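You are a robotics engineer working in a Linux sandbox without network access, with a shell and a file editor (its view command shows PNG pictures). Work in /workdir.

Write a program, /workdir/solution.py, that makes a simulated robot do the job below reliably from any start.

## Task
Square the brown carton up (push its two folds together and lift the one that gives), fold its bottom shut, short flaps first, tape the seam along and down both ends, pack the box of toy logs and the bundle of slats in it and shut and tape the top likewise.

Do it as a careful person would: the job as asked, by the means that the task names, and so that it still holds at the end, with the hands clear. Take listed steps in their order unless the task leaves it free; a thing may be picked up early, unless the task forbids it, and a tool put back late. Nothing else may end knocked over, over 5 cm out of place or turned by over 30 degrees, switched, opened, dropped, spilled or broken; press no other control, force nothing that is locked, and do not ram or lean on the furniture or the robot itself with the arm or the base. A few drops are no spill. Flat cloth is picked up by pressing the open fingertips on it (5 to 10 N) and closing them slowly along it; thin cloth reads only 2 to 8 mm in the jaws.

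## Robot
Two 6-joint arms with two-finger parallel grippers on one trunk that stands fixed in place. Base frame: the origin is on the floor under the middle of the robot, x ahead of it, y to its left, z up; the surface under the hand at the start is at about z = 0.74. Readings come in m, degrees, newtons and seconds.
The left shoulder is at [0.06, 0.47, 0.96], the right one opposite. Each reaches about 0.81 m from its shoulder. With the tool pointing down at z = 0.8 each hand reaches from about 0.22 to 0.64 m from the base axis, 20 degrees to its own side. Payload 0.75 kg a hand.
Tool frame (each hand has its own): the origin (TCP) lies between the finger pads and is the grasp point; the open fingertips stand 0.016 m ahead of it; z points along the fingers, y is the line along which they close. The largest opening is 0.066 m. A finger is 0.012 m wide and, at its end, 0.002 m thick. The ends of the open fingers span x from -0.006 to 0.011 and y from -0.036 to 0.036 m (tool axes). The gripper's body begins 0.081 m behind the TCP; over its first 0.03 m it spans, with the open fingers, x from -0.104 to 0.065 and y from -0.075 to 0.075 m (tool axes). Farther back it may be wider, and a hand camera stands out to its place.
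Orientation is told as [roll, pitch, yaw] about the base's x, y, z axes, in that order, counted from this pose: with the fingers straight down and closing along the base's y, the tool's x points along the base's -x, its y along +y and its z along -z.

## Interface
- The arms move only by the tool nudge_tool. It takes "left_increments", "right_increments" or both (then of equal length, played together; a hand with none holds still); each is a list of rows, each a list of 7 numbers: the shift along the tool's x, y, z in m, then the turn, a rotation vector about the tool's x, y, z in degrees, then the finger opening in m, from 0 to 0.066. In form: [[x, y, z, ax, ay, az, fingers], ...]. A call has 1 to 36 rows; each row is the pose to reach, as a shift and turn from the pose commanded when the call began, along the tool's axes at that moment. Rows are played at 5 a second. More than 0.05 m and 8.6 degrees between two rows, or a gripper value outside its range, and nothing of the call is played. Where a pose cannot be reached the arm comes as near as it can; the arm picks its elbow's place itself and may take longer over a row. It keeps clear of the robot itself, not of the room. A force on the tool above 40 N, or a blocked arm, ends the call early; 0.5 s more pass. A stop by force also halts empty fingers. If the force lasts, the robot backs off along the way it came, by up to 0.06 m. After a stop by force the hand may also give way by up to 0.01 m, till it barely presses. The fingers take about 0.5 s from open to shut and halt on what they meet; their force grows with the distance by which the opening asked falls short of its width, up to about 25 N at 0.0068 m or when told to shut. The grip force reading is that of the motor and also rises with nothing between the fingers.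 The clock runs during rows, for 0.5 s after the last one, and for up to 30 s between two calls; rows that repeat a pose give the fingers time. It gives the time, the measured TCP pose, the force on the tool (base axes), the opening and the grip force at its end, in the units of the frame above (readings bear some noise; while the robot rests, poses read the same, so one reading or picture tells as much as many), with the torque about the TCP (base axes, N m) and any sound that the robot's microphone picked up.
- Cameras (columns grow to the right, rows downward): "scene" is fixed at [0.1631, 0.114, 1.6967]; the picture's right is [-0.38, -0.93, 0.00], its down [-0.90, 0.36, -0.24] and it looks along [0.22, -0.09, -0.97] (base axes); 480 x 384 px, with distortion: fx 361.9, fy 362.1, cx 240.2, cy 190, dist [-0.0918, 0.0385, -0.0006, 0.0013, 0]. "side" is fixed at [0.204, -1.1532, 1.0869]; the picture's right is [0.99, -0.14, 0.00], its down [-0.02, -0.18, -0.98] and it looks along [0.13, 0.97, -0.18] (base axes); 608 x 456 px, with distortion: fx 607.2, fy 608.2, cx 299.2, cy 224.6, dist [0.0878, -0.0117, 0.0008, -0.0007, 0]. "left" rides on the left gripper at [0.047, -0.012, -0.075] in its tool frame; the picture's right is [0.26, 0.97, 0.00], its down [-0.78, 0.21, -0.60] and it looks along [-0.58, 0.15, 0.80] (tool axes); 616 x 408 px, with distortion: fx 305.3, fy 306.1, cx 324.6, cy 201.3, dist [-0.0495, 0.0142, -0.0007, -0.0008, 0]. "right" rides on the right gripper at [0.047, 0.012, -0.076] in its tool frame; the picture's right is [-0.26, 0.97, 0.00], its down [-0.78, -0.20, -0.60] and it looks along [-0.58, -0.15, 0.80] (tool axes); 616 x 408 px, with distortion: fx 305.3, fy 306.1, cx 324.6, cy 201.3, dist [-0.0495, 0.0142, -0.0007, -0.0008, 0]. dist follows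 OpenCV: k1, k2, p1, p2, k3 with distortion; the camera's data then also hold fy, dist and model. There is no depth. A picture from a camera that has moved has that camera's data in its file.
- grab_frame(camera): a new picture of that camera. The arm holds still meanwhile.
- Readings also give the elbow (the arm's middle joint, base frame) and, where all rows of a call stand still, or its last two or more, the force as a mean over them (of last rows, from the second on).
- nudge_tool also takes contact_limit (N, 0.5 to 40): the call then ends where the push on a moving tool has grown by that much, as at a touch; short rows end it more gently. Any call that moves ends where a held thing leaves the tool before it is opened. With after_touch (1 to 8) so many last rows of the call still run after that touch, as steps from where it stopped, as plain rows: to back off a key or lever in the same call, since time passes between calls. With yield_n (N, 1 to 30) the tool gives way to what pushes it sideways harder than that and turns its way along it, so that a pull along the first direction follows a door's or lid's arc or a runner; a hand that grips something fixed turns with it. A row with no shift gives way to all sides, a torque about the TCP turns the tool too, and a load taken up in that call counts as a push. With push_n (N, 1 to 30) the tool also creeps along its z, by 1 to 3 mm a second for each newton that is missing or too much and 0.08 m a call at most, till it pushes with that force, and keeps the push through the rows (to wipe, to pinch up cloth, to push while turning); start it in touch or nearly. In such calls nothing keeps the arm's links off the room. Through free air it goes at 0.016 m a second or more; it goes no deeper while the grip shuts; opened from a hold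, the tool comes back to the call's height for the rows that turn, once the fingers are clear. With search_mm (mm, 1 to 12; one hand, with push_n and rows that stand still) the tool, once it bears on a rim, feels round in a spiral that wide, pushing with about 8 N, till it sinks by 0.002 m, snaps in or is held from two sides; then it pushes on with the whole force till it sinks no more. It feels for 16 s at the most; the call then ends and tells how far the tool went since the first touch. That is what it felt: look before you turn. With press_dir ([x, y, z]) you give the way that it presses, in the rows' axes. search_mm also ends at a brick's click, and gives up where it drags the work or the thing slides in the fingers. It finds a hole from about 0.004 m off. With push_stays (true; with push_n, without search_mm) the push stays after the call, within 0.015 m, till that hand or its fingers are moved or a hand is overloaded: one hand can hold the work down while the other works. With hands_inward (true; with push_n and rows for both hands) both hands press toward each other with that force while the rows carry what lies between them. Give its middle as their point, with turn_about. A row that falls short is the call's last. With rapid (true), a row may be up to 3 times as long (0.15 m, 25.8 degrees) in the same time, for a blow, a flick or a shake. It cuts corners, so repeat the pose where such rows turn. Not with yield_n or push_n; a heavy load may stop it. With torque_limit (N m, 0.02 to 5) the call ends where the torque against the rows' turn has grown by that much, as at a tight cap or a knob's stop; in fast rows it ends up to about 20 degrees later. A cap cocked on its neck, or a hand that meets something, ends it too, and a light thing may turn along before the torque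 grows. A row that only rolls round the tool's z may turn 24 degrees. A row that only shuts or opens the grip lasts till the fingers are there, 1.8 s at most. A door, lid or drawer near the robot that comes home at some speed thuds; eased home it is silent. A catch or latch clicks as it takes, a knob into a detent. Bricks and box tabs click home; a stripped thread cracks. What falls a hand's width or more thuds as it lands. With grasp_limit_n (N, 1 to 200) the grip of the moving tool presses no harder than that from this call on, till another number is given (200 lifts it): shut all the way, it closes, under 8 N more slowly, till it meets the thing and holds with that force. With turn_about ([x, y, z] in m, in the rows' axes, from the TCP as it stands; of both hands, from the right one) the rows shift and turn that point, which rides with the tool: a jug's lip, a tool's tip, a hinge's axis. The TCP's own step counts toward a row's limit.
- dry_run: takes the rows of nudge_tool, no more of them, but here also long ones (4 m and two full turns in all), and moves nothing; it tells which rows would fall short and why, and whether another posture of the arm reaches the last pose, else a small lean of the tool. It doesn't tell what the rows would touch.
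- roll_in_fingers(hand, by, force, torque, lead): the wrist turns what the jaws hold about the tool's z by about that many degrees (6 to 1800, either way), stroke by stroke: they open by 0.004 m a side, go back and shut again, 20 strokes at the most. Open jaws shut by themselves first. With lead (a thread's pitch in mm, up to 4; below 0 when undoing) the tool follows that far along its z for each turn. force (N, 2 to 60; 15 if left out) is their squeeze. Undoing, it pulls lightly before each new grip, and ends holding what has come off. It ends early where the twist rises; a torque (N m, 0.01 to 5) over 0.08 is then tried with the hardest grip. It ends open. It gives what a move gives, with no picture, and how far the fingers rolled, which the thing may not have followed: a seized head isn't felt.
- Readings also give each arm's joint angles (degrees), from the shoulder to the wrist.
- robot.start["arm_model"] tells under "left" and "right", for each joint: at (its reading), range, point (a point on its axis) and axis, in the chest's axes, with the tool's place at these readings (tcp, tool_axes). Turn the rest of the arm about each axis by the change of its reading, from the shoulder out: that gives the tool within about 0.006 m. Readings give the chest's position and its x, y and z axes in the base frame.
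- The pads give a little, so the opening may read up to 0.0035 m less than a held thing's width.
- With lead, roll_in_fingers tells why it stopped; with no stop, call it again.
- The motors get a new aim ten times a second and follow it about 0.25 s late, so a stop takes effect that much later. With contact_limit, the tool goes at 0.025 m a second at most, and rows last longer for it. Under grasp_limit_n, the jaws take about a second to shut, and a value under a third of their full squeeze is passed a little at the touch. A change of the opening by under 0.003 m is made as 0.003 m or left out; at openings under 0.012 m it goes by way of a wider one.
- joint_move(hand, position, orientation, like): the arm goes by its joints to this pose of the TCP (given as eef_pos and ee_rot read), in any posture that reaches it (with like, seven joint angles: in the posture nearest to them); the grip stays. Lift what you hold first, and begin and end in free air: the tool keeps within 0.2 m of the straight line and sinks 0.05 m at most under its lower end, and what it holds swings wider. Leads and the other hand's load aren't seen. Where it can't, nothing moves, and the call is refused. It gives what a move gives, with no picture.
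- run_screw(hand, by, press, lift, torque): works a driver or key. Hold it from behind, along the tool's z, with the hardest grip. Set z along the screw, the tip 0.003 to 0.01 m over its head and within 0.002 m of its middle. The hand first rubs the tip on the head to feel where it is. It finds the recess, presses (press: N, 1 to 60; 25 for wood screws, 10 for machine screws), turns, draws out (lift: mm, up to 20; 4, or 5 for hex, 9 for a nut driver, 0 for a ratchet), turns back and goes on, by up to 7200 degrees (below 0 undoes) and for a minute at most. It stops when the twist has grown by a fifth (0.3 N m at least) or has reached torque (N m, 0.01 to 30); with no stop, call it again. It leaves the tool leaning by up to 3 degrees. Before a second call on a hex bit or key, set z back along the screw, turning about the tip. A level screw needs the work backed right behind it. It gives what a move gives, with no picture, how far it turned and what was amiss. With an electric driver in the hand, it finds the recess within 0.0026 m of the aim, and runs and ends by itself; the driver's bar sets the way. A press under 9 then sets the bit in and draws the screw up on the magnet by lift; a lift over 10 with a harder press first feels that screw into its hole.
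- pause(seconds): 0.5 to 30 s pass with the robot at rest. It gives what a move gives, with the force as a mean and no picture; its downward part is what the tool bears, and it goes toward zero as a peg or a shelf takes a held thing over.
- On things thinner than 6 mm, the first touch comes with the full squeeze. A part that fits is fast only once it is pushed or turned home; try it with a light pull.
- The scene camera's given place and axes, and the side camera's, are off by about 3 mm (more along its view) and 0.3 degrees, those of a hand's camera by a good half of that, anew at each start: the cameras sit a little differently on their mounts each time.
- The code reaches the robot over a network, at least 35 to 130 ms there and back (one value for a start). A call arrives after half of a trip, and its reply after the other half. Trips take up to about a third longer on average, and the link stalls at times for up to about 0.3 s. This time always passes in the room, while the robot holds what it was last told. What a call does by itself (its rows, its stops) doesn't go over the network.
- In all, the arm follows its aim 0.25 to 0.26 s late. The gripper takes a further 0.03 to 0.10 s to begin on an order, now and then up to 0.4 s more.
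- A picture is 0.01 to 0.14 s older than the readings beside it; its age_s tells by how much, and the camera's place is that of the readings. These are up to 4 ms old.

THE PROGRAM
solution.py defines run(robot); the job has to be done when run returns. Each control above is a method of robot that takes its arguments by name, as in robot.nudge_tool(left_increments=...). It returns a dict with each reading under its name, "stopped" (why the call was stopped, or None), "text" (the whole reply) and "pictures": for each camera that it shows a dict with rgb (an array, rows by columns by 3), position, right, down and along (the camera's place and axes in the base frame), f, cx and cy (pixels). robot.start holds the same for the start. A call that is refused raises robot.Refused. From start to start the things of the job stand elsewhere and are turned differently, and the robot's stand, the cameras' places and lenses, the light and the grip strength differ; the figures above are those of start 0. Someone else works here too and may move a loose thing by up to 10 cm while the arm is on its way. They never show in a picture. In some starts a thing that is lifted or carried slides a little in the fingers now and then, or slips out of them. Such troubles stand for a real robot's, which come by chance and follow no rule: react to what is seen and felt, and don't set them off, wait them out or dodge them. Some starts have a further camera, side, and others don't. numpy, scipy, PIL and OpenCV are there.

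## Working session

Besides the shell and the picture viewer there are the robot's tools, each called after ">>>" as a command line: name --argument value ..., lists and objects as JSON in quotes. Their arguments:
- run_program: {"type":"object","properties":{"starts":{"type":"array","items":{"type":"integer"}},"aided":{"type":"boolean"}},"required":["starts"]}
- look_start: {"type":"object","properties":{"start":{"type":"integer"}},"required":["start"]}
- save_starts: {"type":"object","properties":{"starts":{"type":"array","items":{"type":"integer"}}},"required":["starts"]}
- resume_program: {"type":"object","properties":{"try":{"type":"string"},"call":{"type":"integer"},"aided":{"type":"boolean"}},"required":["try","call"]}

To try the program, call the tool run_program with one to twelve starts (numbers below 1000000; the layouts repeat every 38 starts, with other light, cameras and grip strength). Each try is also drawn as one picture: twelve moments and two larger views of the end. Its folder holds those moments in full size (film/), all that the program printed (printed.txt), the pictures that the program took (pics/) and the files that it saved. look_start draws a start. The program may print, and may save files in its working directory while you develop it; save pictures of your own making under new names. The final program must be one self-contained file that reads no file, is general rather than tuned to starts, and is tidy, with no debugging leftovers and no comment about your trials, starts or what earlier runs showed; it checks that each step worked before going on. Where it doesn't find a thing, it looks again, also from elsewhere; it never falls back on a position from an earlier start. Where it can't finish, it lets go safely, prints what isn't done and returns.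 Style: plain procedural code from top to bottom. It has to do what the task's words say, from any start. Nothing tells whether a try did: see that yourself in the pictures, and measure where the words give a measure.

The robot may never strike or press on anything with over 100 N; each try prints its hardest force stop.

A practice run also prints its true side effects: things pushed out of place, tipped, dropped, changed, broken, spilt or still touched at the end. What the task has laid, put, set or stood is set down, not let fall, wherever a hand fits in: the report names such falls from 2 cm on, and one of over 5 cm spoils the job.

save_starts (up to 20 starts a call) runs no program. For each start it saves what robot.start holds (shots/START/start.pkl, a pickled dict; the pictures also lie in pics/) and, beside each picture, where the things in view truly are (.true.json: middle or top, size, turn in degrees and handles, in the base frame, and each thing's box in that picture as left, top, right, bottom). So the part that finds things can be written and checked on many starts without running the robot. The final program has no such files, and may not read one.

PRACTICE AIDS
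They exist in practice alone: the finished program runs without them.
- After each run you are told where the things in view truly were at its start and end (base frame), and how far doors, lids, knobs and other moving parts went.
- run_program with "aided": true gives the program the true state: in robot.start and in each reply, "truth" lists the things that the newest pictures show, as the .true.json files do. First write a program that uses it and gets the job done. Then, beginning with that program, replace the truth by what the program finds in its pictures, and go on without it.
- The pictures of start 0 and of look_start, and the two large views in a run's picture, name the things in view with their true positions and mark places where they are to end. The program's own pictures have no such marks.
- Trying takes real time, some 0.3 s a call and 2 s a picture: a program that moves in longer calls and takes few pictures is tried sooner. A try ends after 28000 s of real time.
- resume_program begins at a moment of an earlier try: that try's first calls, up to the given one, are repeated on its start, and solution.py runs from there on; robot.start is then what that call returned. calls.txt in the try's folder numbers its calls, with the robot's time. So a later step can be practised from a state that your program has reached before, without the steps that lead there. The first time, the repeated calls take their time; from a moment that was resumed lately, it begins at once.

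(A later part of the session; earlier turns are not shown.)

```bash
cd /workdir; cat src/see.py src/find.py
```

```text
LEAFLET_GUESS = np.array([0.68, -0.08, 0.87])
LEAFLET_AXES = np.array([-Y, unit([0.6, 0, 1]), unit([-1, 0, 0.6])]).T
LEAFLET_VIEWS = ((-25, -25, 148, 76, 83, -26), (50, -30, 150, -100, 30, 15), (39, 7, 150, -18, -52, 71),
                 (46, 11, 61, -8, 82, 15))
LOOKOUTS = ({"left": (np.array([0.36, 0.27, 1.18]), aim(-85, 87), OPEN), "right": (np.array([0.46, -0.39, 1.15]), aim(105, 82), OPEN)},
            {"left": (np.array([0.42, 0.40, 1.12]), aim(-75, 84), OPEN), "right": (np.array([0.38, -0.55, 1.12]), aim(85, 88), OPEN)},
            {"left": (np.array([0.3, 0.14, 1.15]), aim(-25, 85), OPEN), "right": (np.array([0.28, -0.28, 1.18]), aim(10, 88), OPEN)})
ERROR_SPREAD = np.array(([1, 0.25, 0.3, 3, 1, 1.7] + [0.0017] * 3 + [0.17] * 3) * 2
                        + [0.003, 0.003, 0.005] + [0.3] * 3 + [0.1, 0.3, 0.3])


def arm_corners(h):
    """Points round the hand and round the forearm."""
    limbs = links(h, S["joints"][h] + S["offset"][h])[1]
    ends = shoulder(h) + np.cumsum([UPPER_ARM * limbs[0], FOREARM * limbs[1]], axis=0)
    return hand_points([S["at"][h]]), (ends[:, None] + 0.06 * np.vstack([np.eye(3), -np.eye(3)])).reshape(-1, 3)


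def look(camera):
    """A new picture, freed of distortion, with the readings that its camera's place depends on."""
    picture = S["robot"].grab_frame(camera=camera)["pictures"][camera]
    lens = np.array([[picture["f"], 0, picture["cx"]], [0, picture["fy"], picture["cy"]], [0, 0, 1]])
    view = dict(camera=camera, lens=lens, rgb=cv2.undistort(picture["rgb"], lens, np.array(picture["dist"], float)),
                told=(np.array(picture["position"]), np.array([picture[k] for k in ("right", "down", "along")]).T),
                arm=(S["read"].get(camera), S["joints"].get(camera)),
                robot=[corners for h in HANDS if h != camera for corners in arm_corners(h)])
    view["place"] = camera_place(view, S["offset"].get(camera), S["mount"][camera])
    return view


def camera_place(view, offset, mount):
    position, axes = view["told"]
    if view["camera"] in HANDS:
        read, joints = view["arm"]
        tool = true_pose(view["camera"], read, joints, offset)
        error = tool[1] @ read[1].T
        position, axes = tool[0] + error @ (position - read[0]), error @ axes
    return position + axes @ mount[:3], axes @ Rot.from_rotvec(mount[3:], degrees=True).as_matrix()


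def project(view, points):
    d = (points - view["place"][0]) @ view["place"][1]
    return d[..., :2] / np.maximum(d[..., 2:], 0.005) * np.diag(view["lens"])[:2] + view["lens"][:2, 2]


def rectify(view, image, points):
    """What a picture shows at a grid of points."""
    return cv2.remap(image, project(view, points).astype(np.float32), None, cv2.INTER_LINEAR)


def leaflet_features(view):
    """Features of the print, found in a frontal view: their rays in the camera's axes, and their descriptors."""
    def on_leaflet(cells):
        return LEAFLET_GUESS + (cells - [400, 300]) * [0.001, -0.001] @ LEAFLET_AXES[:, :2].T
    grey = cv2.cvtColor(view["rgb"], cv2.COLOR_RGB2GRAY)
    frontal = rectify(view, grey, on_leaflet(np.dstack(np.meshgrid(np.arange(800), np.arange(600)))))
    keys, descriptors = cv2.SIFT_create(contrastThreshold=0.03).detectAndCompute(frontal, None)
    cells = np.array([key.pt for key in keys]).reshape(-1, 2)
    rays = (on_leaflet(cells) - view["place"][0]) @ view["place"][1]
    return cells, rays / rays[:, 2:], descriptors


def shared_features(a, b):
    """The rays of the features that two views have in common, or None."""
    if min(len(a[0]), len(b[0])) < 20:
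        return None
    pairs = np.array([(m.queryIdx, m.trainIdx) for m, n in cv2.BFMatcher().knnMatch(a[2], b[2], k=2)
                      if m.distance < 0.75 * n.distance])
    if len(pairs) < 20:
        return None
    good = cv2.findHomography(a[0][pairs[:, 0]], b[0][pairs[:, 1]], cv2.RANSAC, 2.0)[1].ravel() > 0
    return (a[1][pairs[good, 0]], b[1][pairs[good, 1]]) if good.sum() >= 20 else None


def fit_errors(views):
    """Finds the joints' offsets and the cameras' mounting errors that make all views of the leaflet agree."""
    features = [leaflet_features(view) for view in views]
    shared = {(i, j): shared_features(features[i], features[j]) for i in range(len(views)) for j in range(i)}
    shared = {pair: rays for pair, rays in shared.items() if rays}
    if not shared:
        return False

    def unpack(x):
        e = x * ERROR_SPREAD
        normal = unit(LEAFLET_AXES @ [e[31], e[32], 1])
        return (dict(left=e[:6], right=e[12:18]), dict(left=e[6:12], right=e[18:24], scene=e[24:30]),
                (normal, normal @ LEAFLET_GUESS + e[30]))

    def misfits(x):
        offset, mount, (normal, distance) = unpack(x)
        places = [camera_place(view, offset.get(view["camera"]), mount[view["camera"]]) for view in views]
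        out = []
        for pair, rays in shared.items():
            spots, blur = [], 0
            for k, ray in zip(pair, rays):
                ray = ray @ places[k][1].T
                depth = ((distance - normal @ places[k][0]) / (ray @ normal))[:, None]
                spots.append(places[k][0] + depth * ray)
                blur = blur + (depth / views[k]["lens"][0, 0]) ** 2
            out.append(((spots[0] - spots[1]) @ LEAFLET_AXES[:, :2] / np.sqrt(blur)).ravel())
        return np.concatenate(out)

    x = np.zeros(len(ERROR_SPREAD))
    for tolerance in (100, 30, 10, 3, 1, 0.5, 0.5, 0.5):
        misfit = misfits(x)
        slopes = np.array([misfits(x + step) - misfit for step in np.eye(len(x)) * 1e-4]).T / 1e-4
        weighted = slopes.T / (1 + (misfit / tolerance) ** 2) / (4 * tolerance) ** 2
        x -= np.linalg.solve(weighted @ slopes + np.eye(len(x)), weighted @ misfit + x)
    offset, S["mount"], (normal, distance) = unpack(x)
    S["_cal"] = (np.median(np.abs(misfit)), {k: len(r[0]) for k, r in shared.items()}, x)
    for h in HANDS:
        set_offsets(h, offset[h])
    spots = []
    for (k, _), (rays, _) in shared.items():
        position, axes = camera_place(views[k], offset.get(views[k]["camera"]), S["mount"][views[k]["camera"]])
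        rays = rays @ axes.T
        spots += list(position + rays * ((distance - normal @ position) / (rays @ normal))[:, None])
    across = unit(np.cross(UP, normal))
    axes = np.array([across, np.cross(normal, across), normal]).T
    middle = axes @ np.percentile(spots @ axes, [0.5, 99.5], axis=0).mean(axis=0)
    S["things"]["leaflet"] = (middle - 0.05 * normal, axes, np.array([0.44, 0.33, 0.1]))
    used = [views[k]["camera"] for k in set(np.ravel(list(shared)))]
    return min(map(used.count, HANDS)) >= 3 and np.median(np.abs(misfit)) < 0.6


def calibrate():
    """Looks at the leaflet from several postures to learn how far the readings are off."""
    views = []
    for h in HANDS:
        move(**{h: (np.array([0.36, -0.42 * SIDE[h], 1.12]), aim(0, 80))}, step=0.04, swing=8)
    for nod in (0, 6):
        views.append(look("scene"))
        for h in HANDS:
            for q in LEAFLET_VIEWS:
                if swing_to(h, np.add(q, [0, 0, 0, 0, nod, 0.0])):
                    views.append(look(h))
            jump(h, LOOKOUTS[0][h])
        if fit_errors(views):
            return
    raise Unfinished("the cameras don't show the leaflet well enough to calibrate the arms")


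def survey(lookout=LOOKOUTS[0]):
    """Pictures from all cameras, with the hands clear of the work."""
    for h in HANDS:
        if gap(S["cmd"][h], lookout[h])[0] > 0.002:
            jump(h, lookout[h])
        if gap(S["cmd"][h], S["at"][h])[0] > 0.007:
            swing_to(h, S["goal"][h])
    S["views"] = S["views"] or [look(camera) for camera in CAMERAS]
    return S["views"]


TABLE = 0.74
TABLE_CELLS = np.dstack([*np.meshgrid(np.linspace(0.15, 0.8, 131), np.linspace(-0.62, 0.38, 201), indexing="ij"),
                         np.full((131, 201), TABLE)])
MATERIALS = ("card", "red", "green")
LOGS, SLATS, GUN = "box of toy logs", "bundle of slats", "tape gun"
SIZES = {LOGS: (0.125, 0.052, 0.042), SLATS: (0.15, 0.032, 0.03)}
INVERTED, UPRIGHT = 162, 92
FLAP_ANGLES = ((0, 0, 0), (-16, -16, 0), (0, 0, 55), (50, 50, 87), (90, 90, 90))
Carton = namedtuple("Carton", "point heading wall flaps parts")


def ramp(x, low, high):
    return np.clip((x - low) / (high - low), 0, 1)


def tints(rgb):
    """How warm, how green and how bright each pixel is."""
    smooth = cv2.GaussianBlur(rgb.astype(np.float32), (0, 0), 0.6)
    r, g, b = np.moveaxis(np.log(smooth + 4), -1, 0)
    return r - b, g - (r + b) / 2, smooth.max(axis=-1)


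def note_casts(views):
    """Learns from the blue table how each camera tinges its pictures."""
    for view in views:
        warm, green, bright = (rectify(view, image, TABLE_CELLS[34:80, 20:160]) for image in tints(view["rgb"]))
        plain = (bright > 0.35 * np.percentile(bright, 95)) & (np.abs(green) < 0.12)
        plain &= warm < np.percentile(warm[plain], 20) + 0.1
        S["cast"][view["camera"]] = np.median(warm[plain]), np.median(green[plain])


def materials(view):
    """How much each pixel looks like the table and like each of the materials, from 0 to 1."""
    if "materials" not in view:
        warm, green, bright = tints(view["rgb"])
        warm, green = warm - S["cast"][view["camera"]][0], green - S["cast"][view["camera"]][1]
        view["materials"] = dict(table=ramp(warm, 0.28, 0.1) * ramp(np.abs(green), 0.16, 0.08) * ramp(bright, 25, 45),
                                 card=ramp(warm, 0.4, 0.62) * ramp(green, -0.1, -0.02) * ramp(bright, 18, 30),
                                 red=ramp(warm, 0.35, 0.6) * ramp(green, -0.06, -0.16) * ramp(bright, 14, 24),
                                 green=ramp(warm, 0.6, 0.4) * ramp(green, 0.12, 0.24) * ramp(bright, 14, 24))
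        for corners in view["robot"]:
            cv2.fillConvexPoly(view["materials"]["table"], cv2.convexHull(project(view, corners).astype(np.int32)), 0)
    return view["materials"]


def evidence(view, material):
    """How much each pixel speaks for (up to 1) or against (down to -1) a part of that material covering it."""
    shares = materials(view)
    others = sum(shares[name] for name in MATERIALS if name != material)
    return 1.15 * shares[material] - 0.85 * shares["table"] - 0.35 * np.minimum(others, 1) - 0.15


def block(xs, ys, zs):
    return np.array([(x, y, z) for x in xs for y in ys for z in zs]) / 1000


def drum(x, y, radius, zs):
    return np.array([(x, y, z) + radius * level(angle) for angle in range(0, 360, 18) for z in zs]) / 1000


def placed(parts, point, axes):
    return [(material, point + corners @ axes.T) for material, corners in parts]


def on_table(parts, x, y, heading):
    return placed(parts, np.array([x, y, TABLE]), turn(UP, heading))


# A thing is a list of convex parts (material, corners), given in its own axes.
GUN_PARTS = [("red", block((-61, 66), (-12, 10), (-17, 17))), ("card", drum(132, 24, 55, (-24, 24))),
             ("red", drum(132, 24, 37, (23, 25))),
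             ("card", np.array([(x, y, z) for x, y in ((180, 51), (240, -29)) for z in (-24, 24)]) / 1000)]
PARTS = {LOGS: [("green", block((-62.5, 62.5), (-26, 26), (0, 42)))],
         SLATS: [(material, block(xs, (-16, 16), (0, 30)))
                 for material, xs in (("red", (-75, -25)), ("card", (-25, 25)), ("red", (25, 75)))],
         GUN: placed(GUN_PARTS, UP * 0.029, np.eye(3))}


def tube_parts(wall):
    """The carton on its side, its short walls risen to that angle."""
    cos, sin, _ = level(wall)
    half, lean, height = 105 + 3 * sin, 140 * cos, 8 + 138 * sin
    ring = [(half, 2), (half - lean, height), (-half - lean, height), (-half, 2)]
    return [("card", np.array([(x, y, z) for x, z in (ring[k - 1], ring[k]) for y in (-115.5, 115.5)]) / 1000)
            for k in range(4)]


def carton_parts(top, wall, front, back, ends):
    """The carton on end, its walls that high, its upper flaps turned in by these angles."""
    short = 73 * level(wall)
    ring = [108 * X + short, -108 * X + short, -108 * X - short, 108 * X - short]
    parts = [np.array(ring) + 4 * UP] if top == UPRIGHT else []
    for a, b, angle in zip(ring, ring[1:] + ring[:1], (front, ends, back, ends)):
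        flap = 71 * (level(angle)[0] * UP + level(angle)[1] * unit(np.cross(UP, b - a)))
        parts += [np.array([a, b, a + top * UP, b + top * UP]), np.array([a, b, a + flap, b + flap]) + top * UP]
    return [("card", corners / 1000) for corners in parts]


def silhouette(view, parts):
    """The materials that the parts would show, numbered from 1, in a window of the picture; and that window."""
    pixels = [project(view, corners) for _, corners in parts]
    size = np.array(view["rgb"].shape[1::-1])
    low = np.clip(np.concatenate(pixels).min(axis=0) - 12, 0, size - 1).astype(int)
    high = np.clip(np.concatenate(pixels).max(axis=0) + 12, low + 1, size).astype(int)
    picture = np.zeros((high - low)[::-1], np.uint8)
    for k in np.argsort([-np.linalg.norm(corners.mean(axis=0) - view["place"][0]) for _, corners in parts]):
        hull = cv2.convexHull(((pixels[k] - low) * 16).astype(np.int32))
        cv2.fillConvexPoly(picture, hull, 1 + MATERIALS.index(parts[k][0]), shift=4)
    return picture, np.s_[low[1]:high[1], low[0]:high[0]]


def search(views, parts, headings):
    """The few places on the table (x, y, heading) where all of the parts get most votes."""
    rng, planes, probes, best = np.random.default_rng(0), {}, [], []
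    for material, corners in parts:
        points = rng.dirichlet(np.full(len(corners), 2 / len(corners)), 60 // len(parts)) @ corners
        probes.append([(point[:2], (material, round(point[2] / 0.02) * 0.02)) for point in points])
    for material, z in {key for part in probes for _, key in part}:
        planes[material, z] = sum(rectify(view, evidence(view, material), TABLE_CELLS + UP * z) for view in views)
    for heading in headings:
        to_cells = turn(UP, heading)[:2, :2] / 0.005
        votes = [np.mean([np.roll(planes[key], -np.round(to_cells @ xy).astype(int), (0, 1)) for xy, key in part], axis=0)
                 for part in probes]
        votes = np.mean(votes, axis=0) + np.min(votes, axis=0)
        best.append((votes.max(), *TABLE_CELLS.reshape(-1, 3)[votes.argmax(), :2], heading))
    return [row[1:] for row in sorted(best, reverse=True)[:5]]


def fit(views, build, starts, steps, spread):
    """The values for which the parts that build makes of them match the pictures best, sought from the best starts."""
    used = {material for material, _ in build(*starts[0])}
    maps = [{material: evidence(view, material) for material in used} for view in views]

    def cost(x, start):
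        parts, total = build(*(start + x * steps)), 0
        for view, votes in zip(views, maps):
            picture, window = silhouette(view, parts)
            total += sum(votes[material][window][picture == 1 + MATERIALS.index(material)].sum() for material in used)
        return 20 * np.sum((x * steps / spread) ** 2) - total
    results, steps = [], np.array(steps, float)
    for start in sorted(np.array(starts, float), key=lambda start: cost(0, start))[:3]:
        x = np.zeros(len(start))
        for size in (1, -0.4):
            simplex = x + np.vstack([0 * x, size * np.eye(len(x))])
            x = minimize(cost, x, (start,), "Nelder-Mead", options=dict(initial_simplex=simplex, xatol=0.04, fatol=20)).x
        results.append((cost(x, start), start + x * steps))
    return min(results, key=lambda result: result[0])[1]


def borne_out(views, parts):
    """Whether one camera at least shows the parts in their colours, with no bare table on them and no more of them beside."""
    rows = []
    for view in views:
        picture, window = silhouette(view, parts)
        shares = {name: share[window] for name, share in materials(view).items()}
        own = sum(shares[material] * (picture == 1 + k) for k, material in enumerate(MATERIALS))
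        rim = (cv2.dilate(picture, np.ones((15, 15))) > 0) & (cv2.dilate(picture, np.ones((7, 7))) == 0)
        rows.append([(picture > 0).sum(), own.sum(), shares["table"][picture > 0].sum(),
                     rim.sum(), shares[parts[0][0]][rim].sum()])
    area, own, bare, rim, beside = np.transpose(rows)
    S["_agree"] = np.array(rows)
    return np.any(own > 0.62 * area + 20) and bare.sum() < 0.1 * area.sum() and beside.sum() < 0.2 * rim.sum()


def locate(views, parts, headings, *guesses):
    """Where on the table (x, y, heading) a thing of known shape is most likely to be."""
    starts = [*guesses, *search(views, parts, headings)]
    return fit(views, lambda *place: on_table(parts, *place), starts, [0.008, 0.008, 5], np.inf)


def find_thing(views, name):
    """The middle of one of the goods or of the gun's handle and its heading, or None."""
    x, y, heading = locate(views, PARTS[name], range(-90, 270 if name == GUN else 90, 10))
    if borne_out(views, on_table(PARTS[name], x, y, heading)):
        return np.array([x, y, TABLE + (0.029 if name == GUN else SIZES[name][2] / 2)]), heading


def find_carton(views, top=None):
    """The carton as it lies on its side or, given the height of its walls, as it stands; or None."""
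    def parts(*form):
        return carton_parts(top, *form) if top else tube_parts(*form)

    def build(x, y, heading, *form):
        return on_table(parts(*form), x, y, heading)
    forms = [(88, *angles) for angles in FLAP_ANGLES] if top else [(2,), (30,), (60,), (85,)]
    steps, spread = ([0.01, 0.01, 5, 6, 8, 8, 8], [1, 1, 360, 6, 4, 4, 4]) if top else ([0.01, 0.01, 5, 8], [1, 1, 360, 20])
    headings = range(40, 220 if top else 141, 10)
    values = fit(views, build, [(*place, *form) for form in forms for place in search(views, parts(*form), headings)], steps, spread)
    if top:
        values = fit(views, build, [(*values[:3], *form) for form in forms], steps, spread)
    if borne_out(views, build(*values)):
        return Carton(np.array([*values[:2], TABLE]), values[2], values[3], values[4:], parts(*values[3:]))


def seek(what, find, *args):
    """Looks for a thing from the usual posture and, if need be, from others."""
    for lookout in LOOKOUTS:
        found = find(survey(lookout), *args)
        if found is not None:
            return found
    raise Unfinished(f"the {what} isn't to be seen as it should be")


def seek_carton(top=None):
    S["carton"] = seek("carton", find_carton, top)
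    return S["carton"]


def note_thing(name, found):
    """Keeps the place of a thing and boxes round it, for the hands to stay clear of."""
    point, axes = found[0], turn(UP, found[1])
    if name == GUN:
        S["gun_place"] = found
        S["things"]["gun handle"] = (point + axes @ [0.094, -0.01, -0.005], axes, np.array([0.307, 0.07, 0.048]))
        S["things"]["tape roll"] = (point + axes @ [0.128, 0.025, 0], axes, np.array([0.09, 0.106, 0.058]))
    else:
        S["things"][name] = (point, axes, np.array(SIZES[name]))
    return found


def table_front(views):
    """Where the table begins, ahead of the robot."""
    blue = np.median([rectify(view, materials(view)["table"], TABLE_CELLS[:50, 20:160]) for view in views], axis=0).mean(axis=1)
    rise = np.convolve(np.pad(blue, 4, "edge"), np.repeat([1, 0, -1], [4, 1, 4]), "valid")
    return TABLE_CELLS[rise.argmax(), 0, 0]


def seen_inside(views, box, name):
    """Whether the colour of one of the goods shows through the mouth of the carton."""
    material, areas = PARTS[name][0][0], []
    mouth = on_table([(material, block((-92, 92), (-58, 58), (UPRIGHT + 60,)))], *box[0][:2], box[1])
    for view in views:
        picture, window = silhouette(view, mouth)
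        pixel = np.linalg.norm(view["place"][0] - box[0] - UP * 0.05) / view["lens"][0, 0]
        areas.append(materials(view)[material][window][picture > 0].sum() * pixel ** 2)
    S["_agree"] = np.array(areas)
    return max(areas) > 0.025 ** 2
```

```bash
cd /workdir; cat src/dev.py; cat exp/m3.py exp/m0.py; cat tools/tp.sh tools/walls.py tools/sum.py tools/env.py
```

```text
import json as _js, pickle as _pk, base64 as _b64, copy as _copy, traceback as _tb, time as _time
np.set_printoptions(precision=4, suppress=True, linewidth=200)
_LOG = []
_OUT = open('log.txt', 'w')
def print(*a, end='\n'):
    if isinstance(S.get('robot'), _Proxy): S['robot']._flush()
    _w(*a)
def _w(*a):
    _OUT.write(' '.join(map(str, a)) + '\n'); _OUT.flush()
say = print
TRUTH = {}
def mm(v): return np.round(np.asarray(v) * 1000).astype(int)
class _Proxy:
    def __init__(s, robot, n0):
        s._r = robot; s._n = n0; s.start = robot.start; s.Refused = robot.Refused; s._pend = None; s._last = None
        s._truth(robot.start)
    def _truth(s, r):
        if 'truth' in r:
            TRUTH['_new'] = sorted(set([t['name'] for t in r['truth']] + (TRUTH.get('_new', []) if s._last == 'grab_frame' else [])))
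            for t in r['truth']: TRUTH[t['name']] = t
    def _snap(s):
        if _LOG: _LOG[-1]['S'] = _copy.deepcopy({k: (None if k == 'views' else v) for k, v in S.items() if k != 'robot' and not k.startswith('_')}); _LOG[-1]['S'].pop('carton', 0)
    def _flush(s):
        if s._pend is None: return
        n, name, kw, r = s._pend; s._pend = None
        o = f"#{n} t{r['time_s']:.0f}"
        for h in HANDS:
            if h + '_increments' in kw or kw.get('hand') == h or name == 'pause':
                p = S['at'][h][0]
                o += f" | {h[0]} {mm(p)} e{mm(p-S['cmd'][h][0])} a{gap(S['at'][h],S['cmd'][h])[1]:.1f} F{np.round(r[h+'_ft_force']).astype(int)} w{r[h+'_gripper_width']*1000:.1f}"
        known = ('time_s', 'left_', 'right_', 'chest', 'left joints', 'right joints', 'stops so far')
        ex = [l for l in r['text'].split('\n') if not l.startswith(known)]
        _w(o.replace('  ', ' ').replace('[ ', '['), *ex)
    def __getattr__(s, name):
        def f(**kw):
            s._snap(); s._flush()
            s._n += 1
            try: r = getattr(s._r, name)(**kw)
            except s.Refused as e:
                _w(f'#{s._n} REFUSED {name} {e}'); raise
            s._truth(r); s._last = name
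            for c, pc in r.get('pictures', {}).items():
                cv2.imwrite(f'p{s._n:04d}_{c}.png', pc['rgb'][..., ::-1], [cv2.IMWRITE_PNG_COMPRESSION, 1])
                _js.dump({k: (np.asarray(v).tolist()) for k, v in pc.items() if k != 'rgb'}, open(f'p{s._n:04d}_{c}.json', 'w'))
            _LOG.append(dict(n=s._n, name=name, kw=kw, reply={k: v for k, v in r.items() if k not in ('pictures',)}))
            if 'time_s' in r: s._pend = (s._n, name, kw, r)
            return r
        return f
_run = run
def experiment(robot): _run(robot)
def run(robot):
    px = _Proxy(robot, _RESUME[0] if _RESUME else 0)
    try:
        if _RESUME:
            S.update(_pk.loads(_b64.b64decode(_RESUME[1]))); S['robot'] = px
        experiment(px)
    except Exception:
        px._flush(); _w(_tb.format_exc())
    finally:
        px._snap(); px._flush()
        _pk.dump(_LOG, open('log.pkl', 'wb'))
def ang():
    o=''
    for n in sorted(TRUTH['_new'],key=lambda n:n.split()[-2:][::-1]):
        if n.endswith('flap') or n.endswith('left wall'): o+=' '+''.join(w[0] for w in n.split()[2:4])+'=%.0f'%TRUTH[n]['now']
    return o
def tr(tag=''):
    if not TRUTH: return say(tag)
    o=tag+ang()
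    for k,v in ((' lt=-0',''),(' rt=-0',''),(' lt=0',''),(' rt=0',''),(' ft=0',''),(' bt=0',''),(' ft=-0',''),(' bt=-0',''),(' lb=90',''),(' rb=90',''),(' fb=90',''),(' bb=90','')): o=o.replace(k,v)
    c=true_carton()
    if c: o+=f" | C{mm(c[0])} y{c[1]:.0f}"
    say(o+others())
def true_carton():
    N=TRUTH.get('_new',[]); g=lambda n,k='centre':np.array(TRUTH[n][k],float)
    if 'brown carton' in N and 'brown carton back wall' in N:
        c=(g('brown carton')+g('brown carton back wall'))/2
        ax=[g(n,'axis') for n in N if n.endswith('flap') and ('front' in n or 'back' in n)]
        if ax: return c,heading_of(ax[0])%180
    if 'brown carton left wall' in N and 'brown carton right wall' in N:
        a,b=g('brown carton left wall'),g('brown carton right wall'); return (a+b)/2,heading_of(a-b)%180
_WAS={}
def others():
    o=''
    for n in ('box of toy logs','bundle of slats','red tape gun','carton leaflet'):
        if n in TRUTH:
            t=TRUTH[n]; v=np.array([*mm(t['centre']),t['yaw'],t['tilt']]).astype(int)
            if n not in _WAS or np.abs(v-_WAS[n]).max()>3: o+=f' {n.split()[-1]}{v}'; _WAS[n]=v
    return o
def _ag():
    A=S.get('_agree'); return ' '.join('%d/%d/%d'%(100*r[1]/max(r[0],1),100*r[2]/max(r[0],1),100*r[4]/max(r[3],1)) for r in A)
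_look=look
def look(camera):
    v=_look(camera); v['n']=S['robot']._n; return v
def _pics(views): return 'pics %d-%d'%(views[0]['n'],views[-1]['n'])
_find_carton=find_carton
def find_carton(views,top=None):
    t0=_time.process_time(); c=_find_carton(views,top); o=f"  FIND carton{top or 0} {_pics(views)} [{_ag()}] {_time.process_time()-t0:.1f}s -> "
    if c is None: o+='None'
    else:
        o+=f"{mm(c[0][:2])} y{c[1]:.0f} w{c.wall:.0f} f{np.round(c.flaps).astype(int)}"
        if TRUTH:
            t=true_carton() if top else (np.array(TRUTH['brown carton']['centre']),TRUTH['brown carton']['yaw'])
            if t: o+=f" err{mm(c[0]-t[0])[:2]} {wrap(c[1]-t[1],180):.1f}"
    tr(o+' ||'); return c
_find_thing=find_thing
def find_thing(views,name):
    c=_find_thing(views,name); o=f"  FIND {name.split()[-1]} {_pics(views)} [{_ag()}] -> "
    if c is None: o+='None'
    else:
        o+=f"{mm(c[0][:2])} y{c[1]:.0f}"
        t=TRUTH.get('red tape gun' if name==GUN else name)
        if t: o+=f" err{mm(c[0]-(t['handles'][0] if name==GUN else t['centre']))[:2]} {wrap(c[1]-t['yaw'],180):.1f}"
    say(o+others()); return c
_seen_inside=seen_inside
def seen_inside(views,box,name):
    r=_seen_inside(views,box,name); say(f"  INSIDE {name.split()[-1]} {_pics(views)} {np.round(np.sqrt(S['_agree'])*1000)} {r}"); return r
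_note_grip=note_grip
def note_grip():
    _note_grip(); g,Rg=S['gun']; E=Rot.from_matrix(Rg@GUN_HANGING[1].T).as_rotvec(degrees=True); o=f"  GRIP pic {S['robot']._n} {mm(g)} {np.round(E,1)}"
    if 'red tape gun' in TRUTH.get('_new',[]):
        t=TRUTH['red tape gun']; p,Rt=S['at']['right']; R=Rt@Rg.T; hp=np.array(t['handles'][0])
        d=R.T@(np.array(t['centre'])-hp); pry=heading_of(d)-10.8; piv=np.degrees(np.arctan2(d[2],d[0])); G=R@turn(UP,pry)@turn(Y,-piv)
        o+=f" true: pry {pry:.1f} piv {piv:.1f} roller err {mm(R.T@(p+R@(ROLLER-g)-hp-G@ROLLER))}"
    tr(o)
_get_bearings=get_bearings
def _logged(f):
    def g(*a):
        say('==',f.__name__,*[x for x in a if isinstance(x,(int,str))]); r=f(*a)
        if f is _get_bearings: say('cal %.2f'%S['_cal'][0],len(S['_cal'][1]),'work',mm(S['work'][0]),*(np.round(S['offset'][h],1) for h in HANDS))
        return r
    return g
STEPS=tuple((w,_logged(f),*a) for w,f,*a in STEPS)
def _sub(name):
    f=globals()[name]
    def g(*a,**k):
        say('--',name); return f(*a,**k)
    globals()[name]=g
for _n in 'drag_flat open_tube carry slide fold_short_flaps fold_long_flaps hold_flaps take_gun tape_seam lay_gun_down drag_goods let_go'.split(): _sub(_n)
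CLOSEUPS=False
_lay=lay_gun_down
def lay_gun_down():
    _lay()
    if CLOSEUPS: closeups()
def closeups():
    top=UPRIGHT if S['turned'] else INVERTED
    box=find_carton(survey(),top)
    if box is None: return
    lid=raised(box,TABLE+top/1000)
    for h in HANDS:
        for row in ((215,0,10,66,62),(200,0,10,66,72),(190,0,20,66,80),(180,0,20,66,86)):
            p=from_end(h,lid,*row); path=[shifted(p,UP*0.08),p]
            if reaches(h,path,2) and clearance(hand_points(path),'carton')>-0.03:
                try:
                    jump(h,*path); move(**{h:p}); look(h); say(f"  CLOSEUP {top} {h} {S['robot']._n}"); move(**{h:path[0]})
                except Unfinished as e: say('closeup',e)
                break
def roller(lid,cam='scene'):
    """true roller position in the lid's axes"""
    cam and look(cam); t=TRUTH['red tape gun']; hp=np.array(t['handles'][0]); R=S['at']['right'][1]@S['gun'][1].T
    d=R.T@(np.array(t['centre'])-hp); pry=heading_of(d)-10.8; piv=np.degrees(np.arctan2(d[2],d[0]))
    G=R@turn(UP,pry)@turn(Y,-piv); c,yaw=lid; f=lambda p:mm([(p-c)@level(yaw),(p-c)@level(yaw-90),(p-c)[2]])
    lean=np.degrees(np.arctan2(-G[:,0]@level(yaw),-G[2,0]))
    return f"pic {S['robot']._n} roller {f(hp+G@ROLLER)} read {f(S['at']['right'][0]+R@(ROLLER-S['gun'][0]))} lean {lean:.0f} pry {pry:.0f} piv {piv:.0f}"
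def true_lid(top):
    c=true_carton(); return (np.array([c[0][0],c[0][1],TABLE+top/1000+0.002]),c[1]) if c else None
def stepper(lid,top):
    def go(*rows,pic=True,step=0.005):
        S['heard']=''; move(right=[gun_pose(lid,*r) for r in rows],step=step,swing=3); h=S['heard']; o=''
        if pic:
            look('scene'); t=true_lid(top); o=roller(t or lid,None)+(' L%s'%mm((t[0]-lid[0])@turn(UP,lid[1]))[:2] if t else '')
        say('>>',rows[-1],'|',h,'|',o); return h
    return go
CLOSEUPS=True
def experiment(robot):
    look('scene'); tr('start'); lid=true_lid(162); note_grip(); go=stepper(lid,162)
    go((-160,10,-40),(-145,-46,-52),step=0.015)
    go((-108,-46,-52)); go((-101,-44,-52))
    for z in (-30,-15,0): go((-100,z,-52))
    go((-102,10,-50)); go((-103,20,-35)); go((-102,18,-22)); go((-99,6,-14)); go((-94,0,-10)); go((-80,-2,-10),(-5,-2,-10))
    move(left=[from_end("left", lid, 60, 0, 30), from_end("left", lid, 80, 30, 40, 0), side_hold(lid, 40)], step=0.012, swing=5)
    move(left=side_hold(lid, -20), step=0.006)
    go((90,-2,-10)); go((106,0,0)); go((116,-2,10),(117,-4,25),(116,0,65)); go((114,2,75))
    for r in ((106,4,75),(100,6,75),(94,8,75),(90,8,75),(90,-4,75),(90,-16,75),(90,-28,75),(92,-32,60),(96,-36,45),(98,-38,38),(100,-40,32),(101,-41,27),(102,-42,22)):
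        if 'snap' in go(r): break
    go((135,-38,22),(140,50,15),step=0.01)
    go((60,80,0),(-170,90,-20),step=0.025)
    move(left=[side_hold(lid, 40), from_end("left", lid, 170, 0, 120, 66, 50)], step=0.02)
    lay_gun_down()
CLOSEUPS=True
awk '/^#/{c=$0; sub(/.*\] e/,"e",c); sub(/ heard.*/,"",c)} /^>>/{print $0, "  ", c} !/^#|^>>|FIND/{print}' runs/$1/log.txt | cut -c1-190
"""walls.py RUN [starts]: rectified end walls + lid from the dev close-ups"""
import sys; sys.path.insert(0,'/workdir/tools')
from data import *
def strip(d,n,h,top,box,k=2.0):
    V,T=case(d,n,n); v=V[0]; lid=raised(box,TABLE+top/1000); s=-SIDE[h]
    xs=np.arange(-80,80,1/k); ds=np.arange(-45,100,1/k)
    P=np.array([[spot(lid,s*(110+min(dd,0)),x,3-max(dd,0)) for x in (xs[0],xs[-1])] for dd in ds])
    P=P[:,:1]+(P[:,1:]-P[:,:1])*np.linspace(0,1,len(xs))[None,:,None]
    im=cv2.remap(v['rgb'],project(v,P).astype(np.float32),None,cv2.INTER_CUBIC).astype(float)
    w=im[int(55*k):]; im[int(47*k):]*=150/max(np.median(w[:,int(30*k):int(130*k),0]),20)
    im=np.clip(im,0,255).astype(np.uint8)
    for dd in range(0,100,10): cv2.line(im,(0,int((45+dd)*k)),(6+6*(dd%50==0),int((45+dd)*k)),(0,255,255),1)
    return im
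if __name__=='__main__':
    ims=[]; want=sys.argv[2:]
    ds=[d for d in sorted(glob.glob(f'/workdir/runs/{int(sys.argv[1]):03d}_*'),key=lambda d:int(d.split('start')[1])) if not want or d.split('start')[1] in want]
    for d in ds:
        box=None
        for l in open(d+'/log.txt'):
            m=re.search(r'FIND carton\d+ .*-> \[ *(-?\d+) +(-?\d+)\] y(\d+)',l)
            if m: box=(np.array([int(m[1])/1000,int(m[2])/1000,TABLE]),int(m[3]))
            m=re.search(r'CLOSEUP (\d+) (\w+) (\d+)',l)
            if m:
                im=strip(os.path.basename(d),int(m[3]),m[2],int(m[1]),box,2 if len(ds)<4 else 1.15)
                cv2.putText(im,f"{d.split('start')[1]} {m[1]}{m[2][0]}",(14,im.shape[0]-5),0,0.5,(255,255,255),1); ims.append(im)
    tile(ims,4 if len(ds)<4 else 8,(ims[0].shape[1]+2,ims[0].shape[0]+2))
import sys,glob,re
for d in sorted(glob.glob(f'/workdir/runs/{int(sys.argv[1]):03d}_*'),key=lambda d:int(d.split('start')[1])):
    L=open(d+'/log.txt').read().split('\n'); st=[l[3:] for l in L if l.startswith('==')]
    print(d.split('_')[-1],[l for l in L if l.startswith('cal')][:1],len(st),st[-1:],*[l[:150] for l in L if l.startswith(('!!','DONE','Not')) or 'REFUSED' in l or re.match(r'\w*Error',l)])
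import sys,pickle,os,numpy as np
sys.path.insert(0,'/workdir/tools')
from lay import layout
np.set_printoptions(precision=3,suppress=True,linewidth=200)
G=globals()
exec(''.join(open('/workdir/'+f).read() for f in open('/workdir/src/parts').read().split()))
class R0: start=pickle.load(open('/workdir/shots/2/start.pkl','rb'))
def setup(n):
    begin(R0); T={**layout(2),'red tape gun':layout(8)['red tape gun'],**layout(n)}
    if os.path.exists('/workdir/tools/extra.pkl'): T.update(pickle.load(open('/workdir/tools/extra.pkl','rb')).get(n,{}))
    t=T['carton leaflet']; ax=turn(UP,t['yaw']+90)@LEAFLET_AXES
    S['things']['leaflet']=(np.array(t['centre'])+ax[:,2]*-0.02,ax,np.array([.44,.33,.1]))
    for name in SIZES: note_thing(name,(np.array(T[name]['centre']),T[name]['yaw']))
    note_thing(GUN,(np.array(T['red tape gun']['handles'][0]),T['red tape gun']['yaw']))
    S['work']=(np.array([0.362,-0.138,TABLE]),134); S['gun']=GUN_HANGING
    t=T['brown carton']; return T,(np.array([*t['centre'][:2],0.74]),t['yaw']%180)
def mm(v): return np.round(np.asarray(v)*1000).astype(int)
def near(points):
    d={n:(np.abs((points-c)@a)-s/2).max(1).min() for n,(c,a,s) in S['things'].items()}; k=min(d,key=d.get); return '%s%d'%(k[-5:],d[k]*1000)
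def room(h,path):
    q=posture(h,path,-1)
    if q is None: return 'X'
    w=follow(h,q,path); m=np.minimum(w-JOINT_LOW,JOINT_HIGH-w).min(0); P=[forward(h,x) for x in w]; pts=hand_points(P)
    return 'q%d:%d v%d span%d deck%d'%(m.argmin()+1,m.min(),np.abs(np.diff(w,axis=0)).max(),606-1000*max(np.linalg.norm(p-HAND*R[:,2]-shoulder(h)) for p,R in P),np.maximum(pts[:,0]-0.175,pts[:,2]-0.83).min()*1000)
```

```bash
cd /workdir; ls runs | tail -12; sh tools/tp.sh 084_start2; echo; sh tools/tp.sh 085_start2
```

```text
075_start0
076_start0
077_start5
078_start5
079_start5
080_start32
081_start2
081_start32
082_start2
083_start2
084_start2
085_start2
start bt=2 lw=92 | C[ 354 -134  856] y136 logs[446 238 761   2   0] slats[542 180 755   0   0] gun[ 554 -322 1067  136   90] leaflet[741 -80 873 -90   0]
  GRIP pic 93 [35  2 -9] [-0.  -0.   0.1] true: pry 0.5 piv -0.5 roller err [0 0 4] bt=2 lw=92 | C[ 354 -134  856] y136
>> (-145, -48, -48) |  | pic 95 roller [-147    2  -51] read [-148   -1  -50] lean -47 pry 1 piv -0 L[0 0]    e[1 -2 -1] a0.4 F[2 0 -1] w21.8
  GRIP pic 97 [30  1 -9] [-0.   0.7 -1.3] true: pry -0.8 piv -1.1 roller err [4 5 6] bt=2 lw=92 | C[ 354 -134  856] y136 gun[ 560 -330  910  136   90]
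>> (-124, -40, -48) |  | pic 99 roller [-125    4  -32] read [-125   -1  -40] lean -48 pry -1 piv -1 L[0 0]    e[-1 -1 2] a0.5 F[14 -2 -6] w21.8
>> (-120, -40, -48) |  | pic 101 roller [-122    5  -34] read [-122   -1  -40] lean -48 pry -1 piv -1 L[0 0]    e[0 -1 1] a0.6 F[13 -3 -6] w21.8
>> (-117, -40, -48) |  | pic 103 roller [-122    3  -35] read [-121   -1  -41] lean -48 pry -1 piv -1 L[0 0]    e[1 -3 2] a1.1 F[17 -3 -5] w21.8
>> (-114, -40, -48) |  | pic 105 roller [-121    4  -36] read [-121   -2  -42] lean -47 pry -1 piv -1 L[0 0]    e[1 -5 3] a1.5 F[17 -4 -5] w21.8
>> (-111, -40, -48) |  | pic 107 roller [-121    5  -38] read [-120   -1  -43] lean -47 pry -0 piv -1 L[0 0]    e[3 -6 2] a1.8 F[18 -5 -5] w21.8
>> (-108, -40, -48) | rip | pic 109 roller [-122    4  -40] read [-120   -1  -43] lean -46 pry 0 piv -1 L[0 0]    e[3 -8 3] a2.3 F[18 -6 -4] w21.8
>> (-108, -34, -48) |  | pic 111 roller [-121    3  -37] read [-118   -1  -38] lean -45 pry 1 piv -1 L[0 0]    e[2 -6 2] a2.3 F[3 -2 -10] w22.0
>> (-108, -28, -48) |  | pic 113 roller [-122    3  -33] read [-117   -2  -33] lean -44 pry 2 piv -1 L[0 0]    e[1 -6 2] a2.3 F[2 -3 -11] w22.1
>> (-108, -22, -48) |  | pic 115 roller [-121    5  -27] read [-117   -1  -27] lean -45 pry 1 piv -1 L[0 0]    e[2 -5 1] a2.2 F[2 -2 -10] w22.1
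>> (-108, -16, -48) | rip | pic 117 roller [-120    4  -21] read [-117   -2  -21] lean -45 pry 1 piv -1 L[0 0]    e[1 -5 1] a2.3 F[3 -2 -10] w22.1
>> (-108, -10, -48) |  | pic 119 roller [-120    3  -16] read [-116   -2  -15] lean -44 pry 2 piv -1 L[0 0]    e[1 -5 1] a2.4 F[3 -2 -10] w22.1
>> (-108, -4, -48) | rip | pic 121 roller [-121    5  -11] read [-116   -2   -9] lean -44 pry 2 piv -1 L[0 0]    e[1 -5 1] a2.4 F[2 -2 -10] w22.3
>> (-108, 2, -48) |  | pic 123 roller [-121    3   -5] read [-115   -2   -3] lean -44 pry 2 piv -1 L[0 0]    e[1 -5 1] a2.4 F[4 -2 -10] w22.3
>> (-108, 8, -48) |  | pic 125 roller [-119    4    6] read [-114   -1    6] lean -45 pry 2 piv -1 L[0 0]    e[1 -4 3] a1.6 F[2 -2 -9] w22.3
>> (-108, 17, -35) |  | pic 127 roller [-109    7   21] read [-107    2   18] lean -34 pry 1 piv -1 L[0 0]    e[0 1 1] a0.5 F[14 -1 -2] w22.0
>> (-100, 20, -20) |  | pic 129 roller [-99   6  25] read [-100    1   21] lean -20 pry -0 piv -1 L[0 0]    e[0 0 1] a0.3 F[13 1 -1] w21.8
>> (-98, 10, -14) |  | pic 131 roller [-96   5  15] read [-97   1  11] lean -14 pry -0 piv -1 L[0 0]    e[0 1 1] a0.1 F[12 2 0] w21.8
>> (-92, 2, -10) | rip | pic 133 roller [-88   8  14] read [-91   4  10] lean -11 pry -1 piv -1 L[0 0]    e[0 0 8] a1.2 F[11 2 4] w21.8
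>> (-5, -2, -10) | rip, rip, rip | pic 135 roller [ 1  8 14] read [-3  6 10] lean -12 pry -1 piv -0 L[0 0]    e[0 0 11] a1.8 F[9 3 6] w21.8
>> (90, -2, -10) | rip, rip, rip | pic 139 roller [101   9  15] read [94  8 10] lean -13 pry -2 piv 0 L[-1  3]    e[-1 0 11] a2.1 F[2 0 0] w21.8
>> (106, 0, 0) |  | pic 141 roller [122   6   5] read [112   3   1] lean -4 pry -3 piv -0 L[-1  3]    e[-2 2 0] a0.8 F[-4 -8 -9] w21.8
>> (116, -2, 10) |  | pic 143 roller [126   4   0] read [117   1  -3] lean 8 pry -2 piv -0 L[-1  3]    e[0 0 -1] a0.2 F[-2 -10 -9] w21.8
>> (117, -4, 25) |  | pic 145 roller [128   5  -5] read [119   0  -6] lean 23 pry -2 piv -1 L[-1  3]    e[0 0 -1] a0.7 F[0 -12 -10] w21.8
>> (116, 0, 45) |  | pic 147 roller [127   5  -4] read [118   2  -1] lean 42 pry -2 piv -0 L[-1  3]    e[0 -1 -1] a0.5 F[2 -15 -9] w21.8
>> (116, 0, 65) |  | pic 149 roller [127   3  -9] read [118   1  -3] lean 62 pry -2 piv -0 L[-1  3]    e[-1 0 -2] a0.8 F[3 -17 -6] w21.8
>> (110, -2, 65) |  | pic 151 roller [125   6  -9] read [116   4  -4] lean 61 pry -3 piv -0 L[-1  3]    e[-3 2 1] a1.4 F[-5 21 -5] w21.8
>> (106, -8, 65) |  | pic 153 roller [125   7 -19] read [115   4 -10] lean 60 pry -4 piv -0 L[-1  3]    e[-5 2 2] a1.8 F[-6 20 -5] w22.0
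>> (106, -14, 65) |  | pic 155 roller [125   7 -25] read [114   3 -16] lean 60 pry -3 piv -1 L[-1  3]    e[-4 2 2] a1.7 F[-3 3 0] w22.1
>> (102, -14, 65) |  | pic 157 roller [124   7 -29] read [111   3 -17] lean 59 pry -5 piv -1 L[-1  3]    e[-5 2 1] a1.7 F[-6 19 -6] w22.7
>> (98, -14, 65) | rip | pic 159 roller [124   7 -31] read [109   4 -17] lean 58 pry -6 piv -0 L[-1  3]    e[-6 3 2] a2.1 F[-6 19 -5] w22.9
>> (94, -14, 65) |  | pic 161 roller [125   7 -35] read [106   3 -17] lean 56 pry -7 piv -0 L[-1  3]    e[-7 3 2] a2.3 F[-7 19 -5] w23.0
>> (94, -20, 65) | rip | pic 163 roller [126   6 -45] read [107   3 -26] lean 56 pry -8 piv -0 L[-2  3]    e[-7 3 0] a2.2 F[-4 6 -1] w23.0
>> (94, -26, 65) |  | pic 165 roller [124   6 -48] read [106   2 -30] lean 56 pry -7 piv -0 L[-2  3]    e[-7 3 1] a2.0 F[-3 6 0] w23.0
>> (94, -32, 65) |  | pic 167 roller [126   6 -56] read [106   3 -37] lean 56 pry -8 piv -0 L[-2  3]    e[-7 3 0] a2.1 F[-5 5 0] w23.0
>> (94, -38, 65) |  | pic 169 roller [124   7 -61] read [106   4 -43] lean 56 pry -7 piv -0 L[-2  3]    e[-7 2 0] a2.1 F[-5 4 0] w23.0
>> (94, -44, 65) |  | pic 171 roller [126   7 -69] read [106   4 -50] lean 56 pry -8 piv -0 L[-2  3]    e[-7 2 -1] a2.1 F[-4 6 0] w23.0
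>> (100, -44, 55) |  | pic 173 roller [126   8 -61] read [104   4 -44] lean 47 pry -8 piv -0 L[-2  3]    e[0 1 1] a1.0 F[-2 16 -6] w23.0
>> (104, -44, 45) |  | pic 175 roller [131   8 -56] read [106   4 -44] lean 37 pry -8 piv -1 L[-2  3]    e[0 0 0] a0.6 F[-1 15 -4] w23.0
>> (108, -43, 30) |  | pic 177 roller [135   9 -48] read [111   4 -42] lean 23 pry -7 piv -1 L[-2  3]    e[0 0 1] a0.6 F[0 14 -4] w23.0
>> (140, 50, 15) | snap | pic 179 roller [161   8  53] read [142   3  53] lean 10 pry -5 piv -1 L[-2  3]    e[0 -1 3] a0.5 F[0 2 -8] w22.7
>> (-170, 90, -20) |  | pic 181 roller [-162    7   93] read [-169    2   88] lean -22 pry -2 piv -1 L[-2  3]    e[0 0 -2] a0.4 F[-14  0 -11] w21.8
-- lay_gun_down
  CLOSEUP 162 left 194
  CLOSEUP 162 right 198

start bt=2 lw=92 | C[ 354 -134  856] y136 logs[446 238 761   2   0] slats[542 180 755   0   0] gun[ 554 -322 1067  136   90] leaflet[741 -80 873 -90   0]
  GRIP pic 93 [35  2 -9] [-0.  -0.   0.1] true: pry 0.5 piv -0.5 roller err [0 0 4] bt=2 lw=92 | C[ 354 -134  856] y136
>> (-145, -46, -52) |  | pic 95 roller [-145    1  -47] read [-146   -3  -47] lean -51 pry 0 piv -1 L[0 0]    e[-1 -2 0] a0.5 F[-10  2 -3] w21.8
>> (-108, -46, -52) |  | pic 97 roller [-121    2  -52] read [-120   -1  -49] lean -49 pry 1 piv -0 L[0 0]    e[4 -8 3] a2.2 F[18 -5 -6] w22.0
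>> (-101, -44, -52) |  | pic 99 roller [-120    1  -60] read [-114    1  -47] lean -45 pry 4 piv 1 L[0 0]    e[5 -8 4] a2.7 F[19 -6 -5] w22.7
>> (-100, -30, -52) |  | pic 101 roller [-120    0  -52] read [-111   -1  -35] lean -44 pry 6 piv 0 L[0 0]    e[3 -7 2] a2.4 F[3 -3 -10] w23.0
>> (-100, -15, -52) | rip | pic 103 roller [-121    0  -40] read [-110   -1  -20] lean -43 pry 7 piv 0 L[0 0]    e[3 -7 1] a2.4 F[2 -3 -10] w23.2
>> (-100, 0, -52) |  | pic 105 roller [-121    0  -25] read [-110   -1   -6] lean -43 pry 7 piv 0 L[0 0]    e[3 -7 1] a2.3 F[4 -3 -10] w23.2
>> (-102, 10, -50) |  | pic 107 roller [-120    0  -14] read [-110    0    5] lean -42 pry 7 piv 1 L[0 0]    e[2 -5 0] a1.8 F[2 -3 -8] w23.2
>> (-103, 20, -35) |  | pic 109 roller [-114    3    9] read [-104    1   21] lean -30 pry 5 piv 0 L[0 0]    e[0 -1 2] a0.6 F[15 0 -2] w22.9
>> (-102, 18, -22) |  | pic 111 roller [-103    3   15] read [-102    0   19] lean -21 pry 1 piv -1 L[0 0]    e[-1 0 1] a0.2 F[14 0 -1] w21.8
>> (-99, 6, -14) | rip | pic 113 roller [-95   5  14] read [-95   4  17] lean -14 pry 0 piv 0 L[0 0]    e[-2 0 10] a1.7 F[11 1 4] w21.8
>> (-94, 0, -10) |  | pic 115 roller [-88   2  15] read [-92   6  16] lean -11 pry -0 piv 2 L[0 0]    e[-1 0 16] a2.1 F[10 3 6] w21.8
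>> (-5, -2, -10) | rip, rip, rip | pic 117 roller [ 3  3 14] read [-2  8 16] lean -12 pry -1 piv 2 L[0 0]    e[-1 0 17] a2.7 F[9 3 7] w21.8
>> (90, -2, -10) | rip, rip, rip | pic 121 roller [96  2 14] read [93  9 16] lean -12 pry -1 piv 2 L[0 2]    e[-1 -2 17] a2.7 F[-2 -5 -1] w21.8
>> (106, 0, 0) |  | pic 123 roller [122   1  -2] read [115   1   0] lean -4 pry -2 piv 1 L[0 2]    e[-4 2 -1] a1.6 F[-6 -7 -9] w22.1
>> (116, 0, 65) |  | pic 126 roller [125   2 -14] read [120   0  -5] lean 61 pry -3 piv 0 L[0 1]    e[-2 1 -2] a1.1 F[2 -16 -5] w22.3
>> (114, 2, 75) |  | pic 128 roller [125   4 -14] read [122   1  -4] lean 70 pry -3 piv -0 L[0 1]    e[-6 2 -1] a1.8 F[2 -17 -4] w22.3
>> (106, 4, 75) | rip | pic 130 roller [125   3 -17] read [117   1   1] lean 68 pry -6 piv 0 L[-1  1]    e[-9 3 2] a2.1 F[-8 21 -5] w23.0
>> (100, 6, 75) |  | pic 132 roller [125   3 -18] read [117   2   2] lean 66 pry -6 piv 0 L[-2  0]    e[-12  4  3] a3.1 F[-8 24 -5] w23.0
>> (94, 8, 75) |  | pic 134 roller [127 -11 -23] read [113   2   5] lean 64 pry -9 piv 5 L[-5 -2]    e[-11  4  4] a2.9 F[-8 20 -6] w24.1
>> (90, 8, 75) |  | pic 136 roller [127 -15 -25] read [110   3   4] lean 63 pry -9 piv 6 L[-5 -2]    e[-12  5  4] a3.3 F[-10 23 -6] w24.3
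>> (90, -4, 75) |  | pic 138 roller [128 -23 -40] read [108   2  -9] lean 63 pry -10 piv 8 L[-5 -2]    e[-11  4  1] a2.6 F[-7 7 0] w24.7
>> (90, -16, 75) | rip | pic 140 roller [130 -30 -54] read [106   2 -20] lean 62 pry -11 piv 10 L[-5 -2]    e[-9 3 1] a2.3 F[-6 6 -1] w25.0
>> (90, -28, 75) |  | pic 142 roller [130 -31 -67] read [104   3 -32] lean 62 pry -11 piv 11 L[-5 -2]    e[-8 2 1] a2.3 F[-6 6 0] w25.0
>> (92, -32, 60) |  | pic 144 roller [131 -31 -59] read [ 98   3 -32] lean 48 pry -11 piv 11 L[-5 -2]    e[-1 0 1] a1.0 F[-2 16 -5] w25.0
>> (96, -36, 45) |  | pic 146 roller [135 -25 -52] read [103   4 -36] lean 35 pry -10 piv 9 L[-5 -2]    e[0 1 1] a0.7 F[-1 15 -4] w24.1
>> (98, -38, 38) |  | pic 148 roller [138 -24 -50] read [106   4 -38] lean 28 pry -9 piv 9 L[-5 -2]    e[-1 1 1] a0.8 F[0 14 -3] w23.9
>> (100, -40, 32) |  | pic 150 roller [140 -22 -48] read [110   4 -38] lean 23 pry -8 piv 8 L[-5 -2]    e[-3 2 3] a0.9 F[-1 14 -1] w23.9
>> (101, -41, 27) |  | pic 152 roller [145 -23 -44] read [113   4 -37] lean 17 pry -9 piv 9 L[-5 -2]    e[-4 2 5] a1.3 F[-2 14 0] w23.9
>> (102, -42, 22) |  | pic 154 roller [149 -22 -41] read [116   5 -36] lean 12 pry -9 piv 8 L[-5 -2]    e[-5 3 7] a1.8 F[-1 12 1] w23.9
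>> (140, 50, 15) | snap | pic 156 roller [163  -2  45] read [145   3  50] lean 10 pry -5 piv 2 L[-5 -2]    e[0 -1 0] a0.5 F[0  1 -10] w22.7
>> (-170, 90, -20) |  | pic 158 roller [-160  -17   87] read [-167  -12   87] lean -21 pry -1 piv 1 L[-5 -2]    e[0 -2 -3] a0.3 F[-15  0 -13] w21.8
-- lay_gun_down
  CLOSEUP 162 left 171
  CLOSEUP 162 right 175
```

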